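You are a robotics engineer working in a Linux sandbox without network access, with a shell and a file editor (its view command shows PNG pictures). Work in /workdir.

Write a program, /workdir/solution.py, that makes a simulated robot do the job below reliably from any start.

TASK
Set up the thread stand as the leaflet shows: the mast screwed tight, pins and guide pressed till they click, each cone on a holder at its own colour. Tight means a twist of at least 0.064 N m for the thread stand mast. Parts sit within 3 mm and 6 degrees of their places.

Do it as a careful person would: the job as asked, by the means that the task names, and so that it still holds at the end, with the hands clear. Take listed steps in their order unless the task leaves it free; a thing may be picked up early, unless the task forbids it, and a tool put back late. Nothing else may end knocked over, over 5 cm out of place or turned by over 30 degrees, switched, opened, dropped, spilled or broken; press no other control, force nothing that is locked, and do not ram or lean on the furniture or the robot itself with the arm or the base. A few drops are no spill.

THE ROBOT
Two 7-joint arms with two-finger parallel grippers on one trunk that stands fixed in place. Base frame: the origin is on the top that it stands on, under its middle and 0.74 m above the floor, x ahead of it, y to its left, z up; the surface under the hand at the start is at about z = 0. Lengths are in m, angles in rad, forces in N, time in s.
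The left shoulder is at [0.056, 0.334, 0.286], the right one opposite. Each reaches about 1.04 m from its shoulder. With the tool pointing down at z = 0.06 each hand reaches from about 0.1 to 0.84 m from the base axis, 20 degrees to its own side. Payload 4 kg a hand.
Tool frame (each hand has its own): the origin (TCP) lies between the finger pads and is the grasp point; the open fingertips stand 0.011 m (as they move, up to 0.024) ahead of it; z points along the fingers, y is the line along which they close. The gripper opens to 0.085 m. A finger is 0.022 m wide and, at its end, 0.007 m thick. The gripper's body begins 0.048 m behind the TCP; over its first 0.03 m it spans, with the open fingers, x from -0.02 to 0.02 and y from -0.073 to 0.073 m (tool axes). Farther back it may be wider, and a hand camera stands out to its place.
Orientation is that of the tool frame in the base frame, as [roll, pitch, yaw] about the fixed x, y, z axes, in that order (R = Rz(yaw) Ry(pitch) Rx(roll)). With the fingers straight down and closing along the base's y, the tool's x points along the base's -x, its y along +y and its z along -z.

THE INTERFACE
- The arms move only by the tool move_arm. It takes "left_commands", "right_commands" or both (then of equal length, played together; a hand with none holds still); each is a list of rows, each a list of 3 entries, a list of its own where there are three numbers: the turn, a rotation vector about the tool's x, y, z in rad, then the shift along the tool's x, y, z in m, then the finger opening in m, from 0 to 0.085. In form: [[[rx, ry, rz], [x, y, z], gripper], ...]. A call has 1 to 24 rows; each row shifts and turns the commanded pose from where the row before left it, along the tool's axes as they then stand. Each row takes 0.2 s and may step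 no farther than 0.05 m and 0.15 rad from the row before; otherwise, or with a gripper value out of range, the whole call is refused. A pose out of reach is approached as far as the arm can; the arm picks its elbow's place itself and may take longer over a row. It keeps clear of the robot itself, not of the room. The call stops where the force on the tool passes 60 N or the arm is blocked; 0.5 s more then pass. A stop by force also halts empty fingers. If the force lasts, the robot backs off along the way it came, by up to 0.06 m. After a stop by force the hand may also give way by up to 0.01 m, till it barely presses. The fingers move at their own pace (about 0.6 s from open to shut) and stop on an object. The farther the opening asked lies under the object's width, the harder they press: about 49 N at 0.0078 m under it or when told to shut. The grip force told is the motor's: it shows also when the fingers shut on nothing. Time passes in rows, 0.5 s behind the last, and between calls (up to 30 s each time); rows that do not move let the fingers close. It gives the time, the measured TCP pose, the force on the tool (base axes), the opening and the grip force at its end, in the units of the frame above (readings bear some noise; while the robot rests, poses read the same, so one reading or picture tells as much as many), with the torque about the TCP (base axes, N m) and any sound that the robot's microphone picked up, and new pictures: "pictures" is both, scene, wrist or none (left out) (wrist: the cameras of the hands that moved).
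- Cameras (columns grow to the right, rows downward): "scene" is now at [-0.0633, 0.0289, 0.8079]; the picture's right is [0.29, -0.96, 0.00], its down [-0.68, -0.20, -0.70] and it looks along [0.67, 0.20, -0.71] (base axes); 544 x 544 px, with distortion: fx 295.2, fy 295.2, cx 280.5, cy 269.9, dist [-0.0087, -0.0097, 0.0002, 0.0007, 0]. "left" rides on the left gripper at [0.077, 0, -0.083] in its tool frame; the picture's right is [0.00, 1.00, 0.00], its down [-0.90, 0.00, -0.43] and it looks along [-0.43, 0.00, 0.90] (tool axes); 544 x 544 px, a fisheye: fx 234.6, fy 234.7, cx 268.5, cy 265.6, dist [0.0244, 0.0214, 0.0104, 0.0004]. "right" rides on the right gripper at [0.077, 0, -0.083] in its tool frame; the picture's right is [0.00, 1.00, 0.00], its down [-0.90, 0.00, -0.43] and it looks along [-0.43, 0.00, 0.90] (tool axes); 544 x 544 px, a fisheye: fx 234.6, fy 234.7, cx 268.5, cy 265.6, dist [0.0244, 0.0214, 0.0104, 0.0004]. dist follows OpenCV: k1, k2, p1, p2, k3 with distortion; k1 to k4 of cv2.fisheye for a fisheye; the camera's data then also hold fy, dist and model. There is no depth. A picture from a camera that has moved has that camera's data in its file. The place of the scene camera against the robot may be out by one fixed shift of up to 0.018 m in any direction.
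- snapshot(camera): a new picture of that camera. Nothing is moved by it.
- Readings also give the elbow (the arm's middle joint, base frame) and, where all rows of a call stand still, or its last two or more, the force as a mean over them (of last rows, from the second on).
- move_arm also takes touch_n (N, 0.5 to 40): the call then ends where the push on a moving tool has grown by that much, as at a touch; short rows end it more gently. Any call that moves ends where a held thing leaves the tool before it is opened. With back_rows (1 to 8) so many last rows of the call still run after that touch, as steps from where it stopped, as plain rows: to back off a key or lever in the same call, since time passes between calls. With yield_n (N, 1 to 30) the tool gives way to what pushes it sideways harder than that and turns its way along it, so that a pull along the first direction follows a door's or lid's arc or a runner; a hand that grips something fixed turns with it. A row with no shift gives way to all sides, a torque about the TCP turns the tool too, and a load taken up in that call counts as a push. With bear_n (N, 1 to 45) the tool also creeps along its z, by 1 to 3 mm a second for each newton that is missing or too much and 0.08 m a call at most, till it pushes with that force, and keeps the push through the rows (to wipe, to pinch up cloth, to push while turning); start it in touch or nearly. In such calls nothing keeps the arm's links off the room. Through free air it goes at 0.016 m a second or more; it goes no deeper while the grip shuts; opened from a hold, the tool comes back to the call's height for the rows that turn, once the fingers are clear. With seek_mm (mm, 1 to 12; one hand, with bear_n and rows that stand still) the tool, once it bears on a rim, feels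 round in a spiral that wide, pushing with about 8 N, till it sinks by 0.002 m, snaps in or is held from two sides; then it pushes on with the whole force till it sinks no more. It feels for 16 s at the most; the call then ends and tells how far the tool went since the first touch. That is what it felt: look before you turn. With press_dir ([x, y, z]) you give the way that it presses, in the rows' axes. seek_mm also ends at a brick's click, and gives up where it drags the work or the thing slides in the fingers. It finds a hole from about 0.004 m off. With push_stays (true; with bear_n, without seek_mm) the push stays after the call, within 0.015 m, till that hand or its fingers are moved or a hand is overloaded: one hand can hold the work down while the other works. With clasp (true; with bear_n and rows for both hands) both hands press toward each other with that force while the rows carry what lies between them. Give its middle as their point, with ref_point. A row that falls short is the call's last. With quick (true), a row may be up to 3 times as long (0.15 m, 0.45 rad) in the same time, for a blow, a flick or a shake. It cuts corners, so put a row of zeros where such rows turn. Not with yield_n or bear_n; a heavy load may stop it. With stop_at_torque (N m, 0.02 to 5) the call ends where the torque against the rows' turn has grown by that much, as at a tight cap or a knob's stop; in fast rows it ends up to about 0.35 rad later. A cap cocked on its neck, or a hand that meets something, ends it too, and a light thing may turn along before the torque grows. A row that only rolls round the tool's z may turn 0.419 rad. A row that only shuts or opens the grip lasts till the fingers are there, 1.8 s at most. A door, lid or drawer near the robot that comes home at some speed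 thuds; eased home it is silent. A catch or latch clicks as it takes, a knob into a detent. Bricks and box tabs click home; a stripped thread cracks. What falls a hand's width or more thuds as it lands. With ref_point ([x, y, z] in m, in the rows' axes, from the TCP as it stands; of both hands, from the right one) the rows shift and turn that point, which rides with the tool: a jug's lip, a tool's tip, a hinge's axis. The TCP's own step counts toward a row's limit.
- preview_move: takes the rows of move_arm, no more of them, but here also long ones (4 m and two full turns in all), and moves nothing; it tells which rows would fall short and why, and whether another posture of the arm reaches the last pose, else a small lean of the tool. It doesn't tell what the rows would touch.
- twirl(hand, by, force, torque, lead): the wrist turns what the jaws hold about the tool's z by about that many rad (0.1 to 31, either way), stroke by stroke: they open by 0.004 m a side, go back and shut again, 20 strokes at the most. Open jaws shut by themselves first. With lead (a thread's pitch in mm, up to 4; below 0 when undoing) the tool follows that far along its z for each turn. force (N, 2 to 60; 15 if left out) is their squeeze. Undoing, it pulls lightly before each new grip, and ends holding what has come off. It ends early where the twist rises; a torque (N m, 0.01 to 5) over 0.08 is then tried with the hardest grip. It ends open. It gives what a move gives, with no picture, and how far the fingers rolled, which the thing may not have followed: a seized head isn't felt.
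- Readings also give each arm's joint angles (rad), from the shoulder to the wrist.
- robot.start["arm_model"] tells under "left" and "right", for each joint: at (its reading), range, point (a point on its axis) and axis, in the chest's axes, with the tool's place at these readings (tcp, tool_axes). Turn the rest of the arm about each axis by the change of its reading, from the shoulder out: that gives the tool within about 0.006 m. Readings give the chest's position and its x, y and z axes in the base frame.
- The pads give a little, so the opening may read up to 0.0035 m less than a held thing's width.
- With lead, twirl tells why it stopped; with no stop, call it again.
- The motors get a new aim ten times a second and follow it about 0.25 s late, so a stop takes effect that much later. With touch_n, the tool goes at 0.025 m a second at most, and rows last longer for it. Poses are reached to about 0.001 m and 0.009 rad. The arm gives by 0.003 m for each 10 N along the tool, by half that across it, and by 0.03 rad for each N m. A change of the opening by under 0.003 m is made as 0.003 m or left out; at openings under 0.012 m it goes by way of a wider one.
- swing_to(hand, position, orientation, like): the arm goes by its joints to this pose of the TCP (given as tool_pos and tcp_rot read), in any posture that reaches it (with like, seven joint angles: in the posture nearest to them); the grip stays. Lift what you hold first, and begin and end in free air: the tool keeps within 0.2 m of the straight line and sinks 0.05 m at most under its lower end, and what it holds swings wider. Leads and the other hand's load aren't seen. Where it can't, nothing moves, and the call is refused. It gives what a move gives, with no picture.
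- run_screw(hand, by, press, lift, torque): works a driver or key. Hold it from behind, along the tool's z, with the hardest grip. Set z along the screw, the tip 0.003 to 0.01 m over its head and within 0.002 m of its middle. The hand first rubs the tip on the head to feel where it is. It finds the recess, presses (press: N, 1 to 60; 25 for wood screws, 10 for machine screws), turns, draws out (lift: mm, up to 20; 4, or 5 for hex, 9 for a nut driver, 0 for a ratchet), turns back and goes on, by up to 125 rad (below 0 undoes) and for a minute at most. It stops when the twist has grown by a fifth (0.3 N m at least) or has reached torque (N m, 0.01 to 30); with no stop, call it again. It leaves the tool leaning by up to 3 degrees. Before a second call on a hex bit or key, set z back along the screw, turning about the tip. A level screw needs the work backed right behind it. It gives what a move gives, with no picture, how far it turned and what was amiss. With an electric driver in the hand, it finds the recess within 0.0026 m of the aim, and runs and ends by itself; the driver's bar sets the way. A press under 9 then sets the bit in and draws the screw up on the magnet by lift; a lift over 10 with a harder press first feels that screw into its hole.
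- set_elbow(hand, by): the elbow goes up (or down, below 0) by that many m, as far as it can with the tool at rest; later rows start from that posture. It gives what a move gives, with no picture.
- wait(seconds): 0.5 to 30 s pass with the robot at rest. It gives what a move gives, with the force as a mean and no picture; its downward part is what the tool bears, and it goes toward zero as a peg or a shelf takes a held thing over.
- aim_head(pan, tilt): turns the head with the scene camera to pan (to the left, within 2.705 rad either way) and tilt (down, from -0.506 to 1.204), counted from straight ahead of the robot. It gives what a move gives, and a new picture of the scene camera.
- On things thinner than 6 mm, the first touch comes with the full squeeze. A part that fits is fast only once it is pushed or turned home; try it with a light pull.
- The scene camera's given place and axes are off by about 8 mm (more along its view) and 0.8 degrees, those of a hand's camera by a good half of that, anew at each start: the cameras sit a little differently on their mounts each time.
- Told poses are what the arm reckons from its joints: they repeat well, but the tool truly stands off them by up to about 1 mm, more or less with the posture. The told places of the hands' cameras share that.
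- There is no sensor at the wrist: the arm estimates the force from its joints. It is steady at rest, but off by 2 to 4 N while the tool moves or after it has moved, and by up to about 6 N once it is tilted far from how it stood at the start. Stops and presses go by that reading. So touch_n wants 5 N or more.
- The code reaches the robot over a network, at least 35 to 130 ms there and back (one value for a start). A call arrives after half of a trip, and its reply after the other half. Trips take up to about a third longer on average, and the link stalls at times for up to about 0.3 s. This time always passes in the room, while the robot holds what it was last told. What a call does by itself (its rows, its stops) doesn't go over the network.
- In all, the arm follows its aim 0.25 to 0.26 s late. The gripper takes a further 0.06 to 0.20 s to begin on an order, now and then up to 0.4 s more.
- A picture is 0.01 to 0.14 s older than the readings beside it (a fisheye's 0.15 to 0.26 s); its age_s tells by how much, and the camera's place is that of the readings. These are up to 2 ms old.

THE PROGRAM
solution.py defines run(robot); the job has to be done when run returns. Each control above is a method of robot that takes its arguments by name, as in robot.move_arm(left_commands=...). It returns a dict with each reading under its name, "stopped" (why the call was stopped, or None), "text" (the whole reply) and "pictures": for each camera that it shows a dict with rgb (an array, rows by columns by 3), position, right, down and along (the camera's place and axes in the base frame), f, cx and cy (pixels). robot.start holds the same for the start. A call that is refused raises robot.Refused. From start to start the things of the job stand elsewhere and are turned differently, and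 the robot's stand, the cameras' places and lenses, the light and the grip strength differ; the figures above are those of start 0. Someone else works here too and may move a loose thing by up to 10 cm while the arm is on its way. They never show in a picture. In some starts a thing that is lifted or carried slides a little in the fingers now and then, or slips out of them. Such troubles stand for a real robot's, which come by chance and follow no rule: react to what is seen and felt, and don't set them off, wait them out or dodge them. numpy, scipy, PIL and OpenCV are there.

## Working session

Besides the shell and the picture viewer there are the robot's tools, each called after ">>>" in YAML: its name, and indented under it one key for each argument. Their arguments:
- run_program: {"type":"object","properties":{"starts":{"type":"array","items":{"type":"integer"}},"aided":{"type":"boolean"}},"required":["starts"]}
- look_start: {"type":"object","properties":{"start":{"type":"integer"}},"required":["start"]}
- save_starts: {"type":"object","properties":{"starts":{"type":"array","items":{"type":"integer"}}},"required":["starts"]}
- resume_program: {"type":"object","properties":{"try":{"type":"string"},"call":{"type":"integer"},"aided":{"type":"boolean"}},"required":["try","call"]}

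Start 0 reads:
time_s: 0.0
left_tool_pos: [0.4489, 0.3063, 0.2559]
left_tcp_rot: [3.14, 0.0, 3.141]
left_force: [0.0, 0.0, 0.0]
left_moment: [0.0, 0.0, 0.0]
left_grip_width: 0.0853
left_finger_force: 0.0
left_joint angles: [-0.796, 0.597, -1.354, 1.719, 0.602, 1.328, 2.463]
left_elbow: [0.2138, 0.5019, 0.6369]
right_tool_pos: [0.4544, -0.0704, 0.2478]
right_tcp_rot: [-3.141, 0.0, -3.141]
right_force: [0.0, 0.0, 0.0]
right_moment: [0.0, 0.0, 0.0]
right_grip_width: 0.0853
right_finger_force: 0.0
right_joint angles: [0.307, 0.475, -0.422, 1.48, 0.201, 1.23, 2.386]
right_elbow: [0.243, -0.2779, 0.661]
chest position: [0.0, 0.0001, 0.2859]
chest axes: [[1.0, 0.0, 0.0], [0.0, 1.0, 0.0], [0.0, 0.0, 1.0]]
head pan, tilt: [0.29, 0.794]
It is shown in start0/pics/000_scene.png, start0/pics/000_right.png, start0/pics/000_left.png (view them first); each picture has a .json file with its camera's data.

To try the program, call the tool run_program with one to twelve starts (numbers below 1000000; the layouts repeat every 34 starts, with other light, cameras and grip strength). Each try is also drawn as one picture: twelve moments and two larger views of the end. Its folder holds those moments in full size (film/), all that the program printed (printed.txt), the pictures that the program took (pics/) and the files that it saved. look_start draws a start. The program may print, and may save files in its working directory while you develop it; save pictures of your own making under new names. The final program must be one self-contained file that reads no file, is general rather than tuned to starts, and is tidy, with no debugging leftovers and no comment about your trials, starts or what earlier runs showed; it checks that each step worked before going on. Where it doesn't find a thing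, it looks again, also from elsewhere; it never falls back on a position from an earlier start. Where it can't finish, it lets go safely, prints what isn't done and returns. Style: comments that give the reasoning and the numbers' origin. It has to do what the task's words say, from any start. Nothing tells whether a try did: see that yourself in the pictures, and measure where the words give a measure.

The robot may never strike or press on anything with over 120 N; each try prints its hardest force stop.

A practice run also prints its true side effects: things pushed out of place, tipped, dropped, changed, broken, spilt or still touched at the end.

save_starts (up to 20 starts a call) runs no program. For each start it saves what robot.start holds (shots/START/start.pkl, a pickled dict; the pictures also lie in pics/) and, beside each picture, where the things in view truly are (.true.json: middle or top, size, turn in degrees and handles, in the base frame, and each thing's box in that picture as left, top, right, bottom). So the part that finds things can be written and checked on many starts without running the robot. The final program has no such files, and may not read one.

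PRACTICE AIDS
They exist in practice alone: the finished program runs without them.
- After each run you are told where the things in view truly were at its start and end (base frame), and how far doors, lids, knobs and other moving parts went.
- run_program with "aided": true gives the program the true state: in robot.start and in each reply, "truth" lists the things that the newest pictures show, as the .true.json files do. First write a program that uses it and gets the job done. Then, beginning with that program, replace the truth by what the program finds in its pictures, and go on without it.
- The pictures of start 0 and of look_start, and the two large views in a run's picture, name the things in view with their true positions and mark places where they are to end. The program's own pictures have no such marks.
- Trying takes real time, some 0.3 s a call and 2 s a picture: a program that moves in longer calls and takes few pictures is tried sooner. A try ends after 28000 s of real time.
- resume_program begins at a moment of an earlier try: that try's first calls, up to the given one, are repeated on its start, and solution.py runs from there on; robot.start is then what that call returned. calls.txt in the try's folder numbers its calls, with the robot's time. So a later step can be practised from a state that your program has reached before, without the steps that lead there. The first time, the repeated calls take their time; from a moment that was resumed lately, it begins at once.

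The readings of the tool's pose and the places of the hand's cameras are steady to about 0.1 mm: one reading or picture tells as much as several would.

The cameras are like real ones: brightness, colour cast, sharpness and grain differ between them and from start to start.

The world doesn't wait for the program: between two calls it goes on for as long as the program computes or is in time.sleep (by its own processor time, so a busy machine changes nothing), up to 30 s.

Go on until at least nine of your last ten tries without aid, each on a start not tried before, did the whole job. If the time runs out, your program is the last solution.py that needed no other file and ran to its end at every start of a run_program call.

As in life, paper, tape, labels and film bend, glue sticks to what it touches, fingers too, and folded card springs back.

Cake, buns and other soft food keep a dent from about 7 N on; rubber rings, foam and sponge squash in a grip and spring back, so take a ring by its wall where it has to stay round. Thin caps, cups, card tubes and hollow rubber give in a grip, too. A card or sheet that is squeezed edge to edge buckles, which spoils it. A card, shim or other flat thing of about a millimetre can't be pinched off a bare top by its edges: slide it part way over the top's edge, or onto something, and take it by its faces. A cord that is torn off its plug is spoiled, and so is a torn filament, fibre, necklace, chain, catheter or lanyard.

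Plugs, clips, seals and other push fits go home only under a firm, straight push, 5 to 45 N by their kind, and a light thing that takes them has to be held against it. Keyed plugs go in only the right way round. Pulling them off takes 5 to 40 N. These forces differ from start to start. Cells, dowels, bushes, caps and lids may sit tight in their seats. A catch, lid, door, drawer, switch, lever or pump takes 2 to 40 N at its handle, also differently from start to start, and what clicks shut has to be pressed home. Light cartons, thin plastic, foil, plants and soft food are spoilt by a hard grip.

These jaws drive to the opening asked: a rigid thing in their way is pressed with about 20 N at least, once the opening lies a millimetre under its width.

```bash
cd /workdir; ls -laR . | head -50; for f in start0/pics/*.json; do echo $f; cat $f; echo; done; nproc; free -g; python3 -V
```

```text
.:
total 16
drwxr-xr-x  4 agent agent 4096 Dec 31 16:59 .
drwxr-xr-x 22 root  root  4096 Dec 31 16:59 ..
drwxr-xr-x  2 agent agent 4096 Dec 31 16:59 pics
drwxr-xr-x  3 agent agent 4096 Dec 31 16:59 start0

./pics:
total 8
drwxr-xr-x 2 agent agent 4096 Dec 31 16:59 .
drwxr-xr-x 4 agent agent 4096 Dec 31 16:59 ..

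./start0:
total 12
drwxr-xr-x 3 agent agent 4096 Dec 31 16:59 .
drwxr-xr-x 4 agent agent 4096 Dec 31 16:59 ..
drwxr-xr-x 2 agent agent 4096 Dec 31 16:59 pics

./start0/pics:
total 1388
drwxr-xr-x 2 agent agent   4096 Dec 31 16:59 .
drwxr-xr-x 3 agent agent   4096 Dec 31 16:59 ..
-rw-r--r-- 1 agent agent    271 Jan  1  1970 000_left.json
-rw-r--r-- 1 agent agent 473692 Jan  1  1970 000_left.png
-rw-r--r-- 1 agent agent    271 Jan  1  1970 000_right.json
-rw-r--r-- 1 agent agent 476803 Jan  1  1970 000_right.png
-rw-r--r-- 1 agent agent    277 Jan  1  1970 000_scene.json
-rw-r--r-- 1 agent agent 443090 Jan  1  1970 000_scene.png
start0/pics/000_left.json
{"position": [0.3714, 0.3064, 0.3374], "right": [-0.0001, 1.0, 0.0007], "down": [0.9028, -0.0002, 0.4301], "along": [0.4301, 0.0007, -0.9028], "f": 234.6, "cx": 268.5, "cy": 265.6, "fy": 234.7, "dist": [0.0244, 0.0214, 0.0104, 0.0004], "model": "fisheye", "age_s": 0.208}
start0/pics/000_right.json
{"position": [0.3785, -0.0703, 0.3307], "right": [-0.0005, 1.0, -0.0013], "down": [0.9031, 0.001, 0.4295], "along": [0.4295, -0.0009, -0.9031], "f": 234.6, "cx": 268.5, "cy": 265.6, "fy": 234.7, "dist": [0.0244, 0.0214, 0.0104, 0.0004], "model": "fisheye", "age_s": 0.21}
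start0/pics/000_scene.json
{"position": [-0.0633, 0.0289, 0.8079], "right": [0.2857, -0.9583, 0.0], "down": [-0.6832, -0.2036, -0.7013], "along": [0.672, 0.2003, -0.7129], "f": 295.2, "cx": 280.5, "cy": 269.9, "fy": 295.2, "dist": [-0.0087, -0.0097, 0.0002, 0.0007, 0], "model": "radial", "age_s": 0.024}
2
               total        used        free      shared  buff/cache   available
Mem:               3           0           3           0           0           3
Swap:              0           0           0
Python 3.13.15
```

View /workdir/start0/pics/000_scene.png

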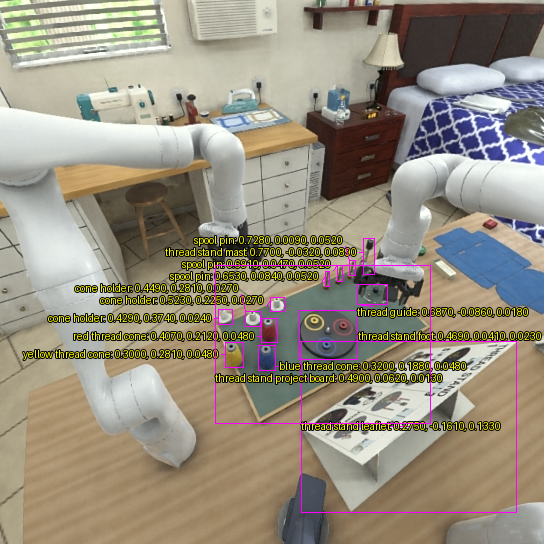

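View /workdir/start0/pics/000_right.png

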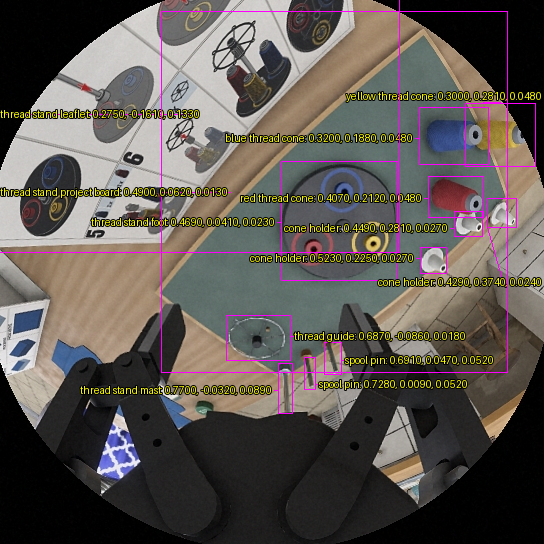

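View /workdir/start0/pics/000_left.png

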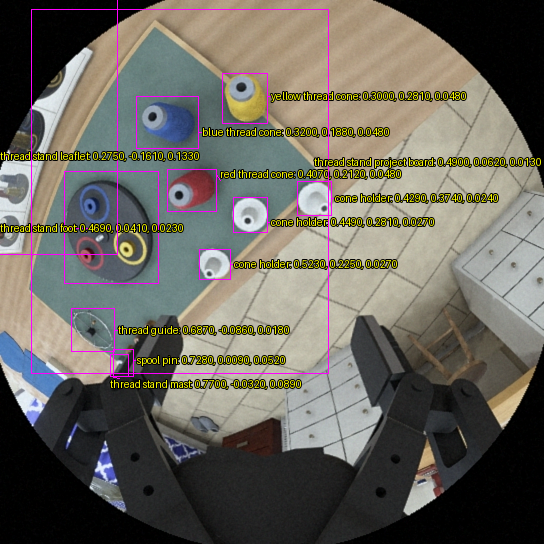

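>>> save_starts:
  starts: [0,1,2,3,4,5,6,7,8,9,10,11,12,13,14,15,16,17,18,19]

```text
shots/0: start.pkl, pics/000_scene.true.json, pics/000_right.true.json, pics/000_left.true.json
shots/1: start.pkl, pics/000_scene.true.json, pics/000_right.true.json, pics/000_left.true.json
shots/2: start.pkl, pics/000_scene.true.json, pics/000_right.true.json, pics/000_left.true.json
shots/3: start.pkl, pics/000_scene.true.json, pics/000_right.true.json, pics/000_left.true.json
shots/4: start.pkl, pics/000_scene.true.json, pics/000_right.true.json, pics/000_left.true.json
shots/5: start.pkl, pics/000_scene.true.json, pics/000_right.true.json, pics/000_left.true.json
shots/6: start.pkl, pics/000_scene.true.json, pics/000_right.true.json, pics/000_left.true.json
shots/7: start.pkl, pics/000_scene.true.json, pics/000_right.true.json, pics/000_left.true.json
shots/8: start.pkl, pics/000_scene.true.json, pics/000_right.true.json, pics/000_left.true.json
shots/9: start.pkl, pics/000_scene.true.json, pics/000_right.true.json, pics/000_left.true.json
shots/10: start.pkl, pics/000_scene.true.json, pics/000_right.true.json, pics/000_left.true.json
shots/11: start.pkl, pics/000_scene.true.json, pics/000_right.true.json, pics/000_left.true.json
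shots/12: start.pkl, pics/000_scene.true.json, pics/000_right.true.json, pics/000_left.true.json
shots/13: start.pkl, pics/000_scene.true.json, pics/000_right.true.json, pics/000_left.true.json
shots/14: start.pkl, pics/000_scene.true.json, pics/000_right.true.json, pics/000_left.true.json
shots/15: start.pkl, pics/000_scene.true.json, pics/000_right.true.json, pics/000_left.true.json
shots/16: start.pkl, pics/000_scene.true.json, pics/000_right.true.json, pics/000_left.true.json
shots/17: start.pkl, pics/000_scene.true.json, pics/000_right.true.json, pics/000_left.true.json
shots/18: start.pkl, pics/000_scene.true.json, pics/000_right.true.json, pics/000_left.true.json
shots/19: start.pkl, pics/000_scene.true.json, pics/000_right.true.json, pics/000_left.true.json
```

>>> look_start:
  start: 1

```text
time_s: 0.0
left_tool_pos: [0.5269, 0.3398, 0.2955]
left_tcp_rot: [-3.141, 0.0, -3.141]
left_force: [0.0, 0.0, 0.0]
left_moment: [0.0, 0.0, 0.0]
left_grip_width: 0.0853
left_finger_force: 0.0
left_joint angles: [0.653, 0.564, 1.154, 1.429, -0.513, 1.475, -2.651]
left_elbow: [0.2479, 0.198, 0.6381]
right_tool_pos: [0.5006, -0.2112, 0.2607]
right_tcp_rot: [-3.142, 0.0, -3.142]
right_force: [0.0, 0.0, 0.0]
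right_moment: [0.0, 0.0, 0.0]
right_grip_width: 0.0853
right_finger_force: 0.1
right_joint angles: [-0.304, 0.548, -0.915, 1.499, 0.442, 1.312, 2.487]
right_elbow: [0.2631, -0.4019, 0.648]
chest position: [0.0, 0.0, 0.2857]
chest axes: [[1.0, 0.0, 0.0], [0.0, 1.0, 0.0], [0.0, 0.0, 1.0]]
head pan, tilt: [0.002, 0.845]
pictures: runs/002_start1/pics/000_scene.png, runs/002_start1/pics/000_right.png, runs/002_start1/pics/000_left.png
```

```bash
cd /workdir; cat shots/0/pics/000_scene.true.json | python3 -c "
import json,sys
d=json.load(sys.stdin)
for x in (d if isinstance(d,list) else d.items()): print(x)
"; python3 -c "
import pickle
d=pickle.load(open('shots/0/start.pkl','rb'))
for k,v in d.items():
    if k=='pictures':
        for c,p in v.items(): print(c,{a:(b if a!='rgb' else b.shape) for a,b in p.items()})
    else: print(k,':',v)
"; pip list 2>/dev/null
```

```text
('time_s', 0.0)
('things', [{'name': 'thread stand foot', 'centre': [0.469, 0.041, 0.023], 'size': [0.176, 0.176, 0.028], 'yaw': 156.0, 'tilt': 0, 'foot_top_z': [0.009, 0.037], 'box': [299, 310, 357, 359]}, {'name': 'cone holder', 'centre': [0.523, 0.225, 0.027], 'size': [0.048, 0.048, 0.036], 'yaw': -39.0, 'tilt': 0, 'foot_top_z': [0.009, 0.045], 'box': [270, 297, 284, 311]}, {'name': 'red thread cone', 'centre': [0.407, 0.212, 0.048], 'size': [0.048, 0.048, 0.078], 'yaw': 135.0, 'tilt': 0, 'foot_top_z': [0.009, 0.087], 'box': [261, 318, 277, 342]}, {'name': 'cone holder', 'centre': [0.449, 0.281, 0.027], 'size': [0.048, 0.048, 0.036], 'yaw': 135.0, 'tilt': 0, 'foot_top_z': [0.009, 0.045], 'box': [245, 311, 260, 326]}, {'name': 'yellow thread cone', 'centre': [0.3, 0.281, 0.048], 'size': [0.048, 0.048, 0.078], 'yaw': -49.0, 'tilt': 0, 'foot_top_z': [0.009, 0.087], 'box': [225, 342, 243, 367]}, {'name':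 'cone holder', 'centre': [0.429, 0.374, 0.024], 'size': [0.048, 0.048, 0.036], 'yaw': 74.0, 'tilt': 15, 'foot_top_z': [-0.002, 0.05], 'box': [218, 309, 232, 324]}, {'name': 'blue thread cone', 'centre': [0.32, 0.188, 0.048], 'size': [0.048, 0.048, 0.078], 'yaw': 135.0, 'tilt': 0, 'foot_top_z': [0.009, 0.087], 'box': [258, 345, 275, 370]}, {'name': 'thread stand mast', 'centre': [0.77, -0.032, 0.089], 'size': [0.024, 0.024, 0.16], 'yaw': 135.0, 'tilt': 0, 'foot_top_z': [0.009, 0.169], 'box': [363, 238, 374, 274]}, {'name': 'spool pin', 'centre': [0.653, 0.084, 0.052], 'size': [0.008, 0.008, 0.085], 'yaw': 135.0, 'tilt': 0, 'foot_top_z': [0.009, 0.094], 'box': [325, 271, 329, 286]}, {'name': 'spool pin', 'centre': [0.691, 0.047, 0.052], 'size': [0.008, 0.008, 0.085], 'yaw': 135.0, 'tilt': 0, 'foot_top_z': [0.009, 0.094], 'box': [337, 265, 342, 281]}, {'name': 'spool pin', 'centre': [0.728, 0.009, 0.052], 'size': [0.008, 0.008, 0.085], 'yaw': 135.0, 'tilt': 0, 'foot_top_z': [0.009, 0.094], 'box': [349, 260, 355, 275]}, {'name': 'thread guide', 'centre': [0.687, -0.086, 0.018], 'size': [0.109, 0.109, 0.019], 'yaw': -109.0, 'tilt': 0, 'foot_top_z': [0.008, 0.027], 'box': [357, 284, 387, 304]}, {'name': 'thread stand leaflet', 'centre': [0.275, -0.161, 0.133], 'size': [0.42, 0.193, 0.265], 'yaw': 138.0, 'tilt': 0, 'foot_top_z': [0.0, 0.265], 'box': [301, 341, 516, 512]}, {'name': 'thread stand project board', 'centre': [0.49, 0.062, 0.013], 'size': [0.6, 0.33, 0.025], 'yaw': 135.0, 'tilt': 0, 'foot_top_z': [0.0, 0.025], 'box': [215, 265, 430, 423]}])
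stopped : None
text : time_s: 0.0
left_tool_pos: [0.4489, 0.3063, 0.2559]
left_tcp_rot: [3.14, 0.0, 3.141]
left_force: [0.0, 0.0, 0.0]
left_moment: [0.0, 0.0, 0.0]
left_grip_width: 0.0853
left_finger_force: 0.0
left_joint angles: [-0.796, 0.597, -1.354, 1.719, 0.602, 1.328, 2.463]
left_elbow: [0.2138, 0.5019, 0.6369]
right_tool_pos: [0.4544, -0.0704, 0.2478]
right_tcp_rot: [-3.141, 0.0, -3.141]
right_force: [0.0, 0.0, 0.0]
right_moment: [0.0, 0.0, 0.0]
right_grip_width: 0.0853
right_finger_force: 0.0
right_joint angles: [0.307, 0.475, -0.422, 1.48, 0.201, 1.23, 2.386]
right_elbow: [0.243, -0.2779, 0.661]
chest position: [0.0, 0.0001, 0.2859]
chest axes: [[1.0, 0.0, 0.0], [0.0, 1.0, 0.0], [0.0, 0.0, 1.0]]
head pan, tilt: [0.29, 0.794]
time_s : 0.0
left_tool_pos : [0.4489, 0.3063, 0.2559]
left_tcp_rot : [3.14, 0.0, 3.141]
left_force : [0.0, 0.0, 0.0]
left_moment : [0.0, 0.0, 0.0]
left_grip_width : 0.0853
left_finger_force : 0.0
left_joint angles : [-0.796, 0.597, -1.354, 1.719, 0.602, 1.328, 2.463]
left_elbow : [0.2138, 0.5019, 0.6369]
right_tool_pos : [0.4544, -0.0704, 0.2478]
right_tcp_rot : [-3.141, 0.0, -3.141]
right_force : [0.0, 0.0, 0.0]
right_moment : [0.0, 0.0, 0.0]
right_grip_width : 0.0853
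right_finger_force : 0.0
right_joint angles : [0.307, 0.475, -0.422, 1.48, 0.201, 1.23, 2.386]
right_elbow : [0.243, -0.2779, 0.661]
chest position : [0.0, 0.0001, 0.2859]
chest axes : [[1.0, 0.0, 0.0], [0.0, 1.0, 0.0], [0.0, 0.0, 1.0]]
head pan, tilt : [0.29, 0.794]
scene {'position': array([-0.0633,  0.0289,  0.8079]), 'right': array([ 0.2857, -0.9583,  0.    ]), 'down': array([-0.6832, -0.2036, -0.7013]), 'along': array([ 0.672 ,  0.2003, -0.7129]), 'f': 295.2, 'cx': 280.5, 'cy': 269.9, 'fy': 295.2, 'dist': array([-0.0087, -0.0097,  0.0002,  0.0007,  0.    ]), 'model': 'radial', 'age_s': 0.024, 'rgb': (544, 544, 3)}
right {'position': array([ 0.3785, -0.0703,  0.3307]), 'right': array([-5.0e-04,  1.0e+00, -1.3e-03]), 'down': array([0.9031, 0.001 , 0.4295]), 'along': array([ 4.295e-01, -9.000e-04, -9.031e-01]), 'f': 234.6, 'cx': 268.5, 'cy': 265.6, 'fy': 234.7, 'dist': array([0.0244, 0.0214, 0.0104, 0.0004]), 'model': 'fisheye', 'age_s': 0.21, 'rgb': (544, 544, 3)}
left {'position': array([0.3714, 0.3064, 0.3374]), 'right': array([-1.e-04,  1.e+00,  7.e-04]), 'down': array([ 9.028e-01, -2.000e-04,  4.301e-01]), 'along': array([ 4.301e-01,  7.000e-04, -9.028e-01]), 'f': 234.6, 'cx': 268.5, 'cy': 265.6, 'fy': 234.7, 'dist': array([0.0244, 0.0214, 0.0104, 0.0004]), 'model': 'fisheye', 'age_s': 0.208, 'rgb': (544, 544, 3)}
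arm_model : {'left': {'at': [-0.79639, 0.5962, -1.3549, 1.7188, 0.60214, 1.32837, 2.46318], 'range': [[-3.05433, 3.05433], [-2.19911, 2.19911], [-3.05433, 3.05433], [0.03491, 2.53073], [-3.05433, 3.05433], [-2.04204, 2.04204], [-3.05433, 3.05433]], 'point': [[0.06, 0.33, -0.1283], [0.0562, 0.3338, 0.0], [0.1342, 0.4227, 0.1741], [0.2142, 0.5025, 0.3517], [0.369, 0.3708, 0.305], [0.4489, 0.3061, 0.2794], [0.4488, 0.3063, 0.112]], 'axis': [[0.0, 0.0, -1.0], [-0.7148, 0.6993, 0.0], [0.3927, 0.4014, 0.8274], [0.4121, 0.7275, -0.5485], [0.7553, -0.6095, -0.2409], [0.6283, 0.778, 0.0014], [0.0002, 0.0017, -1.0]], 'slides': [False, False, False, False, False, False, False], 'tcp': [0.4489, 0.3065, -0.0301], 'tool_axes': [[-1.0, 0.0009, -0.0002], [0.0009, 1.0, 0.0017], [0.0002, 0.0017, -1.0]]}, 'right': {'at': [0.30735, 0.47473, -0.42185, 1.48021, 0.20036, 1.22993, 2.38604], 'range': [[-3.05433, 3.05433], [-2.19911, 2.19911], [-3.05433, 3.05433], [0.03491, 2.53073], [-3.05433, 3.05433], [-2.04204, 2.04204], [-3.05433, 3.05433]], 'point': [[0.06, -0.33, -0.1283], [0.0616, -0.3351, 0.0], [0.1552, -0.3121, 0.1871], [0.2429, -0.2782, 0.3755], [0.382, -0.1388, 0.3069], [0.4546, -0.0703, 0.2714], [0.4544, -0.0702, 0.1039]], 'axis': [[0.0, 0.0, 1.0], [-0.3025, 0.9532, 0.0], [-0.4357, -0.1383, -0.8894], [-0.6231, 0.7595, 0.1872], [-0.6864, -0.6456, 0.3348], [-0.6852, 0.7283, -0.0003], [0.0003, 0.0007, 1.0]], 'slides': [False, False, False, False, False, False, False], 'tcp': [0.4544, -0.0703, -0.0381], 'tool_axes': [[-1.0, 0.0006, 0.0003], [0.0006, 1.0, -0.0006], [-0.0003, -0.0007, -1.0]]}}
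```

View /workdir/runs/002_start1/pics/000_scene.png

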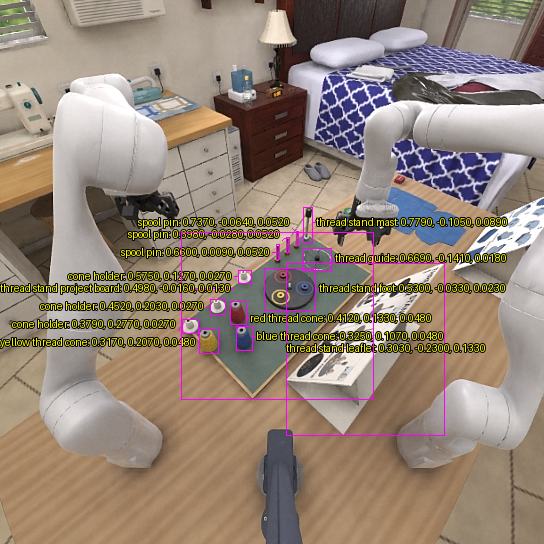

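>>> save_starts:
  starts: [20,21,22,23,24,25,26,27,28,29,30,31,32,33]

```text
shots/20: start.pkl, pics/000_scene.true.json, pics/000_right.true.json, pics/000_left.true.json
shots/21: start.pkl, pics/000_scene.true.json, pics/000_right.true.json, pics/000_left.true.json
shots/22: start.pkl, pics/000_scene.true.json, pics/000_right.true.json, pics/000_left.true.json
shots/23: start.pkl, pics/000_scene.true.json, pics/000_right.true.json, pics/000_left.true.json
shots/24: start.pkl, pics/000_scene.true.json, pics/000_right.true.json, pics/000_left.true.json
shots/25: start.pkl, pics/000_scene.true.json, pics/000_right.true.json, pics/000_left.true.json
shots/26: start.pkl, pics/000_scene.true.json, pics/000_right.true.json, pics/000_left.true.json
shots/27: start.pkl, pics/000_scene.true.json, pics/000_right.true.json, pics/000_left.true.json
shots/28: start.pkl, pics/000_scene.true.json, pics/000_right.true.json, pics/000_left.true.json
shots/29: start.pkl, pics/000_scene.true.json, pics/000_right.true.json, pics/000_left.true.json
shots/30: start.pkl, pics/000_scene.true.json, pics/000_right.true.json, pics/000_left.true.json
shots/31: start.pkl, pics/000_scene.true.json, pics/000_right.true.json, pics/000_left.true.json
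shots/32: start.pkl, pics/000_scene.true.json, pics/000_right.true.json, pics/000_left.true.json
shots/33: start.pkl, pics/000_scene.true.json, pics/000_right.true.json, pics/000_left.true.json
```

```bash
cd /workdir; mkdir -p dev; cat > dev/lib0.py <<'E'
import json,pickle,glob,numpy as np
def truth(s):
    out=[]
    for c in ['scene','left','right']:
        for t in json.load(open(f'/workdir/shots/{s}/pics/000_{c}.true.json'))['things']:
            if not any(o['name']==t['name'] and o['centre']==t['centre'] for o in out): out.append(t)
    return out
def start(s): return pickle.load(open(f'/workdir/shots/{s}/start.pkl','rb'))
E
cd dev; python3 -c "
from lib0 import *
for s in range(34):
    T=truth(s); d=start(s)
    print('--',s,len(T),d['left_tool_pos'],d['right_tool_pos'],d['head pan, tilt'])
    for n in sorted(set(t['name'] for t in T)):
        print('   ',n.replace('thread ','').replace('stand ',''),*[(t['centre'],t['yaw'],t['tilt'] if t['tilt'] else '', ) for t in T if t['name']==n], [t for t in T if t['name']==n][0]['size'])
    if s>3: break
"
python3 -c "
from lib0 import *
import matplotlib
" ; python3 -c "import cv2,scipy,numpy;print(cv2.__version__,scipy.__version__,numpy.__version__)"
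```

```text
-- 0 14 [0.4489, 0.3063, 0.2559] [0.4544, -0.0704, 0.2478] [0.29, 0.794]
    blue cone ([0.32, 0.188, 0.048], 135.0, '') [0.048, 0.048, 0.078]
    cone holder ([0.523, 0.225, 0.027], -39.0, '') ([0.449, 0.281, 0.027], 135.0, '') ([0.429, 0.374, 0.024], 74.0, 15) [0.048, 0.048, 0.036]
    red cone ([0.407, 0.212, 0.048], 135.0, '') [0.048, 0.048, 0.078]
    spool pin ([0.653, 0.084, 0.052], 135.0, '') ([0.691, 0.047, 0.052], 135.0, '') ([0.728, 0.009, 0.052], 135.0, '') [0.008, 0.008, 0.085]
    guide ([0.687, -0.086, 0.018], -109.0, '') [0.109, 0.109, 0.019]
    foot ([0.469, 0.041, 0.023], 156.0, '') [0.176, 0.176, 0.028]
    leaflet ([0.275, -0.161, 0.133], 138.0, '') [0.42, 0.193, 0.265]
    mast ([0.77, -0.032, 0.089], 135.0, '') [0.024, 0.024, 0.16]
    project board ([0.49, 0.062, 0.013], 135.0, '') [0.6, 0.33, 0.025]
    yellow cone ([0.3, 0.281, 0.048], -49.0, '') [0.048, 0.048, 0.078]
-- 1 14 [0.5269, 0.3398, 0.2955] [0.5006, -0.2112, 0.2607] [0.002, 0.845]
    blue cone ([0.325, 0.107, 0.048], 136.0, '') [0.048, 0.048, 0.078]
    cone holder ([0.575, 0.127, 0.027], -112.0, '') ([0.452, 0.203, 0.027], 136.0, '') ([0.379, 0.277, 0.027], 130.0, '') [0.048, 0.048, 0.036]
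    red cone ([0.412, 0.133, 0.048], 136.0, '') [0.048, 0.048, 0.078]
    spool pin ([0.66, 0.009, 0.052], 136.0, '') ([0.698, -0.028, 0.052], 136.0, '') ([0.737, -0.064, 0.052], 136.0, '') [0.008, 0.008, 0.085]
    guide ([0.669, -0.141, 0.018], 136.0, '') [0.109, 0.109, 0.019]
    foot ([0.53, -0.033, 0.023], -126.0, '') [0.176, 0.176, 0.028]
    leaflet ([0.303, -0.23, 0.133], 137.0, '') [0.42, 0.193, 0.265]
    mast ([0.779, -0.105, 0.089], 136.0, '') [0.024, 0.024, 0.16]
    project board ([0.498, -0.016, 0.013], 136.0, '') [0.6, 0.33, 0.025]
    yellow cone ([0.317, 0.207, 0.048], 34.0, '') [0.048, 0.048, 0.078]
-- 2 14 [0.4947, 0.2255, 0.3117] [0.4449, -0.114, 0.2682] [0.281, 1.091]
    blue cone ([0.318, 0.12, 0.048], 135.0, '') [0.048, 0.048, 0.078]
    cone holder ([0.503, 0.157, 0.027], 135.0, '') ([0.448, 0.213, 0.027], 135.0, '') ([0.377, 0.305, 0.027], 150.0, '') [0.048, 0.048, 0.036]
    red cone ([0.392, 0.086, 0.048], -161.0, '') [0.048, 0.048, 0.078]
    spool pin ([0.651, 0.014, 0.052], 135.0, '') ([0.688, -0.023, 0.052], 135.0, '') ([0.725, -0.061, 0.052], 135.0, '') [0.008, 0.008, 0.085]
    guide ([0.619, -0.131, 0.018], -121.0, '') [0.109, 0.109, 0.019]
    foot ([0.488, -0.007, 0.023], 135.0, '') [0.176, 0.176, 0.028]
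    leaflet ([0.279, -0.201, 0.133], 133.0, '') [0.42, 0.193, 0.265]
    mast ([0.767, -0.103, 0.089], 135.0, '') [0.024, 0.024, 0.16]
    project board ([0.488, -0.007, 0.013], 135.0, '') [0.6, 0.33, 0.025]
    yellow cone ([0.258, 0.278, 0.02], 46.0, 95) [0.048, 0.048, 0.078]
-- 3 14 [0.4758, 0.2627, 0.278] [0.4374, -0.1411, 0.3419] [0.241, 0.97]
    blue cone ([0.347, 0.089, 0.048], 137.0, '') [0.048, 0.048, 0.078]
    cone holder ([0.609, 0.089, 0.027], -97.0, '') ([0.502, 0.222, 0.025], 43.0, 20) ([0.399, 0.268, 0.027], 115.0, '') [0.048, 0.048, 0.036]
    red cone ([0.423, 0.065, 0.048], 138.0, '') [0.048, 0.048, 0.078]
    spool pin ([0.682, -0.008, 0.052], 137.0, '') ([0.721, -0.044, 0.052], 137.0, '') ([0.76, -0.08, 0.052], 137.0, '') [0.008, 0.008, 0.085]
    guide ([0.693, -0.157, 0.018], 137.0, '') [0.109, 0.109, 0.019]
    foot ([0.494, -0.064, 0.023], -133.0, '') [0.176, 0.176, 0.028]
    leaflet ([0.29, -0.254, 0.133], 143.0, '') [0.42, 0.193, 0.265]
    mast ([0.803, -0.121, 0.089], 137.0, '') [0.024, 0.024, 0.16]
    project board ([0.521, -0.034, 0.013], 137.0, '') [0.6, 0.33, 0.025]
    yellow cone ([0.372, 0.173, 0.048], 137.0, '') [0.048, 0.048, 0.078]
-- 4 14 [0.4689, 0.2753, 0.305] [0.4444, -0.1194, 0.3035] [0.155, 0.796]
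    blue cone ([0.282, 0.182, 0.048], -86.0, '') [0.048, 0.048, 0.078]
    cone holder ([0.513, 0.264, 0.027], 60.0, '') ([0.441, 0.288, 0.027], 137.0, '') ([0.424, 0.375, 0.024], 20.0, 16) [0.048, 0.048, 0.036]
    red cone ([0.427, 0.197, 0.048], -150.0, '') [0.048, 0.048, 0.078]
    spool pin ([0.65, 0.095, 0.052], 137.0, '') ([0.688, 0.058, 0.052], 137.0, '') ([0.727, 0.022, 0.052], 137.0, '') [0.008, 0.008, 0.085]
    guide ([0.671, -0.086, 0.018], 57.0, '') [0.109, 0.109, 0.019]
    foot ([0.516, 0.021, 0.023], -52.0, '') [0.176, 0.176, 0.028]
    leaflet ([0.283, -0.193, 0.133], 124.0, '') [0.42, 0.193, 0.265]
    mast ([0.77, -0.018, 0.089], 137.0, '') [0.024, 0.024, 0.16]
    project board ([0.488, 0.069, 0.013], 137.0, '') [0.6, 0.33, 0.025]
    yellow cone ([0.339, 0.275, 0.048], 137.0, '') [0.048, 0.048, 0.078]
4.12.0 1.16.1 2.3.5Traceback (most recent call last):
  File "<string>", line 3, in <module>
    import matplotlib
ModuleNotFoundError: No module named 'matplotlib'
```

```bash
cd /workdir/dev; python3 -c "
from lib0 import *
import cv2
S=420
ims=[]
for s in range(34):
    T=truth(s); d=start(s)
    im=np.full((300,400,3),255,np.uint8)
    P=lambda x,y:(int(200-y*290),int(285-x*290))
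    for t in T:
        n=t['name'];c=t['centre'];sz=t['size']
        col={'red':(0,0,255),'yel':(0,200,200),'blu':(255,0,0),'con':(150,150,150)}.get(n[:3],(0,0,0))
        if 'board' in n or 'leaflet' in n:
            a=np.radians(t['yaw']);R=np.array([[np.cos(a),-np.sin(a)],[np.sin(a),np.cos(a)]])
            pts=[P(*(np.array(c[:2])+R@np.array([i*sz[0]/2,j*sz[1]/2]))) for i,j in [(1,1),(1,-1),(-1,-1),(-1,1)]]
            cv2.polylines(im,[np.array(pts)],True,(0,150,0) if 'board' in n else (255,0,255),1)
        else:
            cv2.circle(im,P(*c[:2]),max(2,int(sz[0]/2*290)),col,-1 if t['tilt']>3 or 'cone'==n[-4:] else 1)
    for y in (.334,-.334): cv2.circle(im,P(.056,y),14,(90,90,90),1)
    for h in('left','right'): cv2.drawMarker(im,P(*d[h+'_tool_pos'][:2]),(0,120,255),cv2.MARKER_CROSS,8)
    cv2.putText(im,str(s),(5,20),0,.6,(0,0,0));cv2.rectangle(im,(0,0),(399,299),(0,0,0))
    ims.append(im)
ims+= [ims[0]*0]*2
M=np.vstack([np.hstack(ims[i*6:i*6+6]) for i in range(6)])
cv2.imwrite('layouts.png',M)
"
```

```text
(no output)
```

View /workdir/dev/layouts.png

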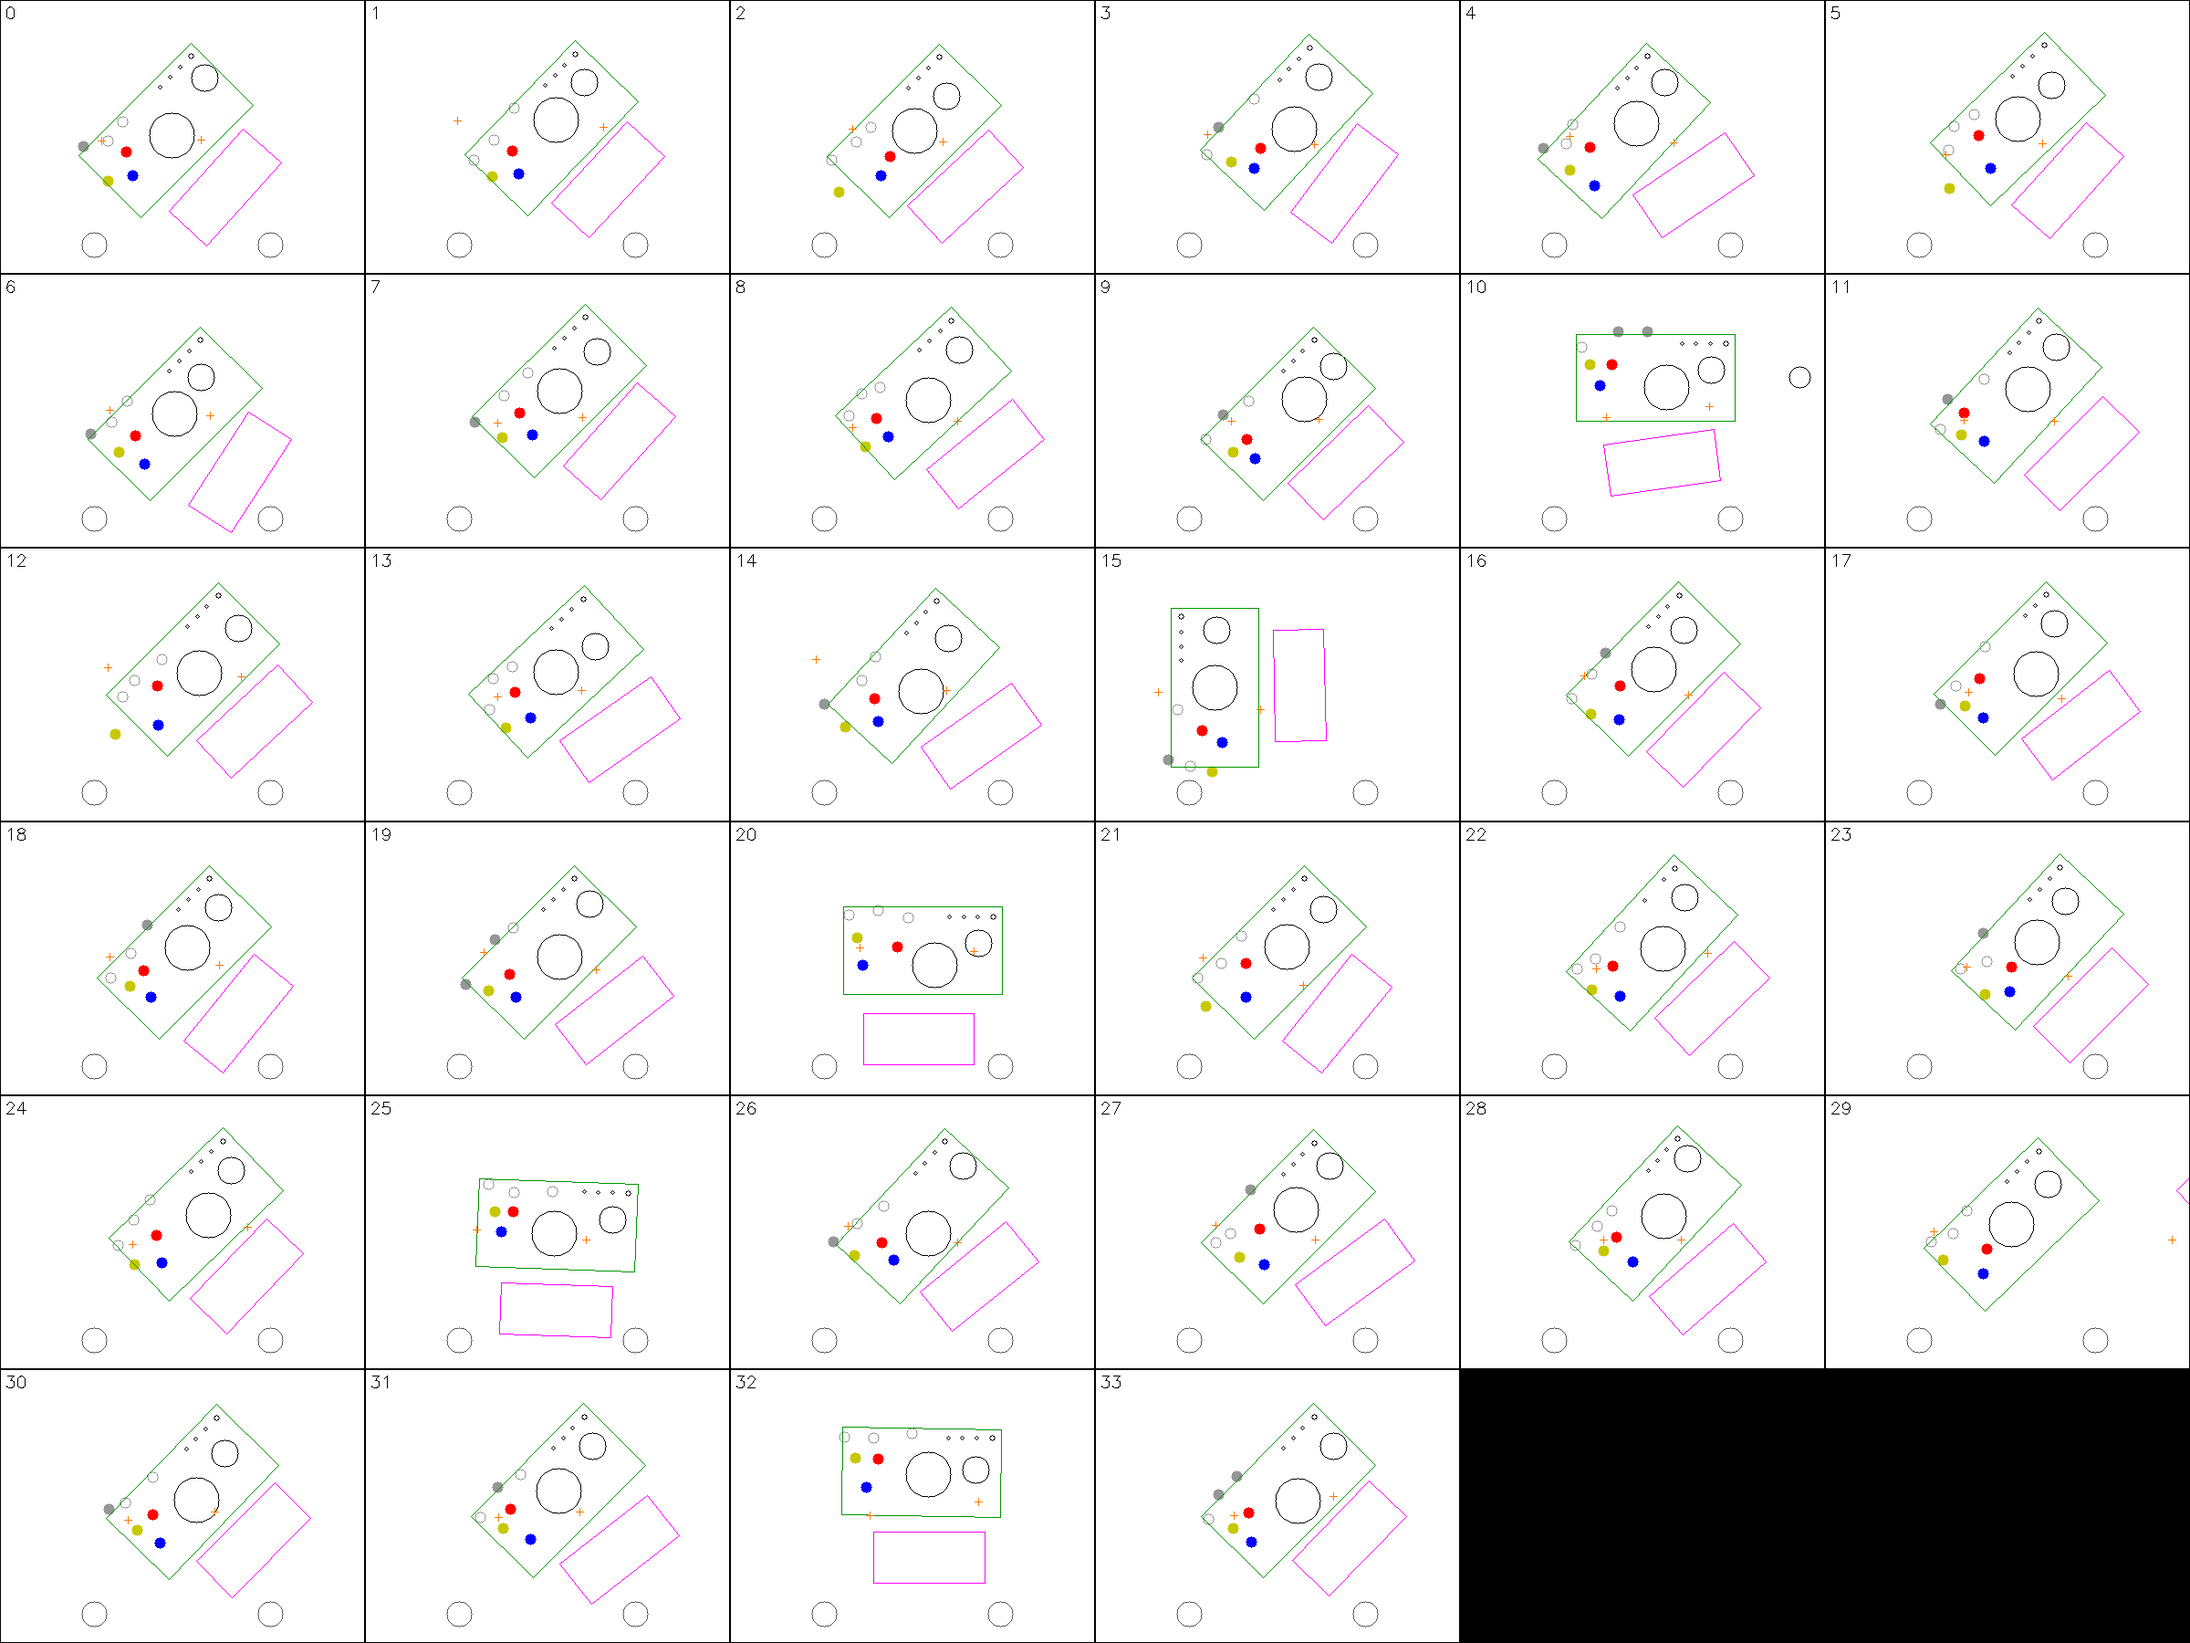

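```bash
cd /workdir/dev; python3 -c "
from lib0 import *
for s in range(34):
    T=truth(s); d=start(s)
    b=[t for t in T if 'board' in t['name']][0]
    a=np.radians(b['yaw']);R=np.array([[np.cos(a),-np.sin(a)],[np.sin(a),np.cos(a)]])
    L=lambda t: np.round(R.T@(np.array(t['centre'][:2])-b['centre'][:2]),3).tolist()
    print(s,len(T),b['centre'],b['yaw'],[(t['name'][:6],t['tilt'],t['centre'],L(t),t['foot_top_z']) for t in T if t['tilt']>0 or t['foot_top_z'][0]<0.007 and 'board' not in t['name'] and 'leaf' not in t['name']], [t['name'] for t in T if t['name'] not in [q['name'] for q in truth(0)]])
print()
for s in [0,1,10,15]:
    T=truth(s)
    b=[t for t in T if 'board' in t['name']][0]
    a=np.radians(b['yaw']);R=np.array([[np.cos(a),-np.sin(a)],[np.sin(a),np.cos(a)]])
    L=lambda t: np.round(R.T@(np.array(t['centre'][:2])-b['centre'][:2]),3).tolist()
    print([(t['name'],L(t)) for t in T if 'pin' in t['name'] or 'mast' in t['name']])
print(set((t['name'],tuple(t['size'])) for s in range(34) for t in truth(s)))
for s in (10,15,20,25,29,32): print(s,start(s)['left_tool_pos'],start(s)['right_tool_pos'],start(s)['head pan, tilt'],[t['centre'] for t in truth(s) if 'leaf' in t['name']])
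"
python3 -c "
from lib0 import *
import cv2
ims=[np.hstack([start(s)['pictures'][c]['rgb'] for c in ('scene','left','right')]) for s in (2,15,29)]
cv2.imwrite('a.png',np.vstack(ims)[:,:,::-1])
"
```

```text
0 14 [0.49, 0.062, 0.013] 135.0 [('cone h', 15, [0.429, 0.374, 0.024], [0.264, -0.177], [-0.002, 0.05])] []
1 14 [0.498, -0.016, 0.013] 136.0 [] []
2 14 [0.488, -0.007, 0.013] 135.0 [('yellow', 95, [0.258, 0.278, 0.02], [0.364, -0.039], [-0.013, 0.052])] []
3 14 [0.521, -0.034, 0.013] 137.0 [('cone h', 20, [0.502, 0.222, 0.025], [0.188, -0.174], [0.0, 0.051])] []
4 14 [0.488, 0.069, 0.013] 137.0 [('cone h', 16, [0.424, 0.375, 0.024], [0.255, -0.18], [-0.002, 0.05])] []
5 14 [0.532, -0.039, 0.013] 134.0 [('yellow', 95, [0.271, 0.219, 0.02], [0.367, 0.009], [-0.017, 0.057])] []
6 14 [0.453, 0.028, 0.013] 135.0 [('cone h', 20, [0.379, 0.347, 0.025], [0.278, -0.173], [-0.003, 0.053])] []
7 14 [0.54, -0.046, 0.013] 135.0 [('cone h', 19, [0.422, 0.273, 0.025], [0.309, -0.142], [0.0, 0.05])] []
8 14 [0.53, -0.041, 0.013] 133.0 [] []
9 14 [0.453, -0.042, 0.013] 135.0 [('cone h', 20, [0.449, 0.206, 0.025], [0.178, -0.173], [-0.003, 0.054])] []
10 15 [0.59, -0.05, 0.013] 90.0 [('cone h', 19, [0.764, -0.019, 0.025], [0.031, -0.174], [-0.003, 0.053]), ('cone h', 18, [0.765, 0.092, 0.025], [0.142, -0.175], [-0.002, 0.051]), ('cologn', 0, [0.59, -0.595, 0.012], [-0.545, -0.0], [0.0, 0.023])] ['cologne carton']
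11 14 [0.522, -0.033, 0.013] 137.0 [('cone h', 15, [0.51, 0.225, 0.024], [0.185, -0.181], [-0.001, 0.048])] []
12 14 [0.522, -0.04, 0.013] 135.0 [('yellow', 95, [0.279, 0.254, 0.02], [0.38, -0.036], [-0.013, 0.052])] []
13 14 [0.513, -0.032, 0.013] 133.0 [] []
14 14 [0.499, -0.005, 0.013] 137.0 [('yellow', 16, [0.306, 0.255, 0.044], [0.318, -0.059], [-0.003, 0.091]), ('cone h', 17, [0.393, 0.333, 0.024], [0.308, -0.175], [-0.002, 0.051])] []
15 14 [0.455, 0.236, 0.013] 180.0 [('cone h', 20, [0.181, 0.412, 0.025], [0.274, -0.176], [-0.003, 0.053]), ('yellow', 16, [0.136, 0.246, 0.044], [0.319, -0.01], [-0.001, 0.089])] []
16 14 [0.523, -0.042, 0.013] 135.0 [('cone h', 21, [0.585, 0.14, 0.025], [0.085, -0.173], [-0.004, 0.054])] []
17 13 [0.526, -0.05, 0.013] 135.0 [('cone h', 19, [0.393, 0.253, 0.025], [0.308, -0.12], [-0.002, 0.052])] []
18 14 [0.488, -0.007, 0.013] 135.0 [('cone h', 20, [0.592, 0.134, 0.025], [0.026, -0.173], [-0.003, 0.053])] []
19 14 [0.488, -0.007, 0.013] 135.0 [('cone h', 15, [0.537, 0.197, 0.024], [0.11, -0.179], [-0.002, 0.05]), ('cone h', 20, [0.367, 0.309, 0.025], [0.309, -0.138], [-0.002, 0.052])] []
20 14 [0.494, -0.041, 0.013] 90.0 [] []
21 14 [0.488, -0.007, 0.013] 135.0 [('yellow', 95, [0.284, 0.271, 0.021], [0.341, -0.052], [-0.011, 0.053])] []
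22 13 [0.524, -0.036, 0.013] 137.0 [] []
23 14 [0.527, -0.113, 0.013] 137.0 [('cone h', 20, [0.561, 0.093, 0.025], [0.116, -0.174], [-0.002, 0.052])] []
24 14 [0.532, -0.052, 0.013] 134.0 [] []
25 14 [0.491, -0.036, 0.013] 88.0 [] []
26 14 [0.526, -0.039, 0.013] 137.0 [('cone h', 16, [0.428, 0.297, 0.024], [0.301, -0.179], [-0.001, 0.049])] []
27 14 [0.523, -0.042, 0.013] 135.0 [('cone h', 19, [0.625, 0.102, 0.025], [0.03, -0.174], [-0.001, 0.05])] []
28 14 [0.537, -0.048, 0.013] 137.0 [] []
29 14 [0.495, -0.016, 0.013] 134.0 [] ['gift box leaflet']
30 14 [0.519, -0.038, 0.013] 136.0 [('cone h', 15, [0.453, 0.277, 0.024], [0.266, -0.181], [-0.002, 0.049])] []
31 14 [0.523, -0.042, 0.013] 135.0 [('cone h', 21, [0.537, 0.188, 0.025], [0.153, -0.173], [-0.002, 0.053])] []
32 14 [0.594, -0.034, 0.013] 89.0 [] []
33 14 [0.523, -0.042, 0.013] 135.0 [('cone h', 17, [0.577, 0.154, 0.024], [0.1, -0.177], [-0.002, 0.05]), ('cone h', 18, [0.507, 0.221, 0.025], [0.197, -0.175], [-0.003, 0.052])] []

[('thread stand mast', [-0.264, -0.132]), ('spool pin', [-0.1, -0.131]), ('spool pin', [-0.153, -0.132]), ('spool pin', [-0.206, -0.131])]
[('thread stand mast', [-0.264, -0.131]), ('spool pin', [-0.099, -0.131]), ('spool pin', [-0.152, -0.13]), ('spool pin', [-0.205, -0.131])]
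[('thread stand mast', [-0.265, -0.13]), ('spool pin', [-0.1, -0.13]), ('spool pin', [-0.153, -0.13]), ('spool pin', [-0.206, -0.13])]
[('thread stand mast', [-0.267, -0.128]), ('spool pin', [-0.102, -0.129]), ('spool pin', [-0.155, -0.128]), ('spool pin', [-0.208, -0.128])]
{('cone holder', (0.048, 0.048, 0.036)), ('blue thread cone', (0.048, 0.048, 0.078)), ('thread stand foot', (0.176, 0.176, 0.028)), ('thread stand mast', (0.024, 0.024, 0.16)), ('thread stand project board', (0.6, 0.33, 0.025)), ('cologne carton', (0.088, 0.032, 0.023)), ('gift box leaflet', (0.42, 0.193, 0.265)), ('thread stand leaflet', (0.42, 0.193, 0.265)), ('thread guide', (0.109, 0.109, 0.019)), ('yellow thread cone', (0.048, 0.048, 0.078)), ('spool pin', (0.008, 0.008, 0.085)), ('red thread cone', (0.048, 0.048, 0.078))}
10 [0.4393, 0.1351, 0.3168] [0.482, -0.2526, 0.2494] [-0.19, 0.929] [[0.269, -0.075, 0.133]]
15 [0.4363, 0.4498, 0.2499] [0.3705, 0.0655, 0.2264] [0.426, 0.909] [[0.462, -0.083, 0.133]]
20 [0.5056, 0.1992, 0.2848] [0.4919, -0.2313, 0.3126] [0.049, 0.77] [[0.161, -0.024, 0.133]]
25 [0.4731, 0.2673, 0.2573] [0.4354, -0.1482, 0.3556] [-0.201, 0.977] [[0.17, -0.032, 0.133]]
29 [0.4668, 0.2775, 0.3056] [0.4348, -0.6221, 0.354] [0.145, 0.864] [[0.701, -0.855, 0.133]]
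32 [0.4306, 0.1608, 0.2912] [0.4821, -0.2515, 0.3247] [-0.112, 0.798] [[0.272, -0.064, 0.133]]
```

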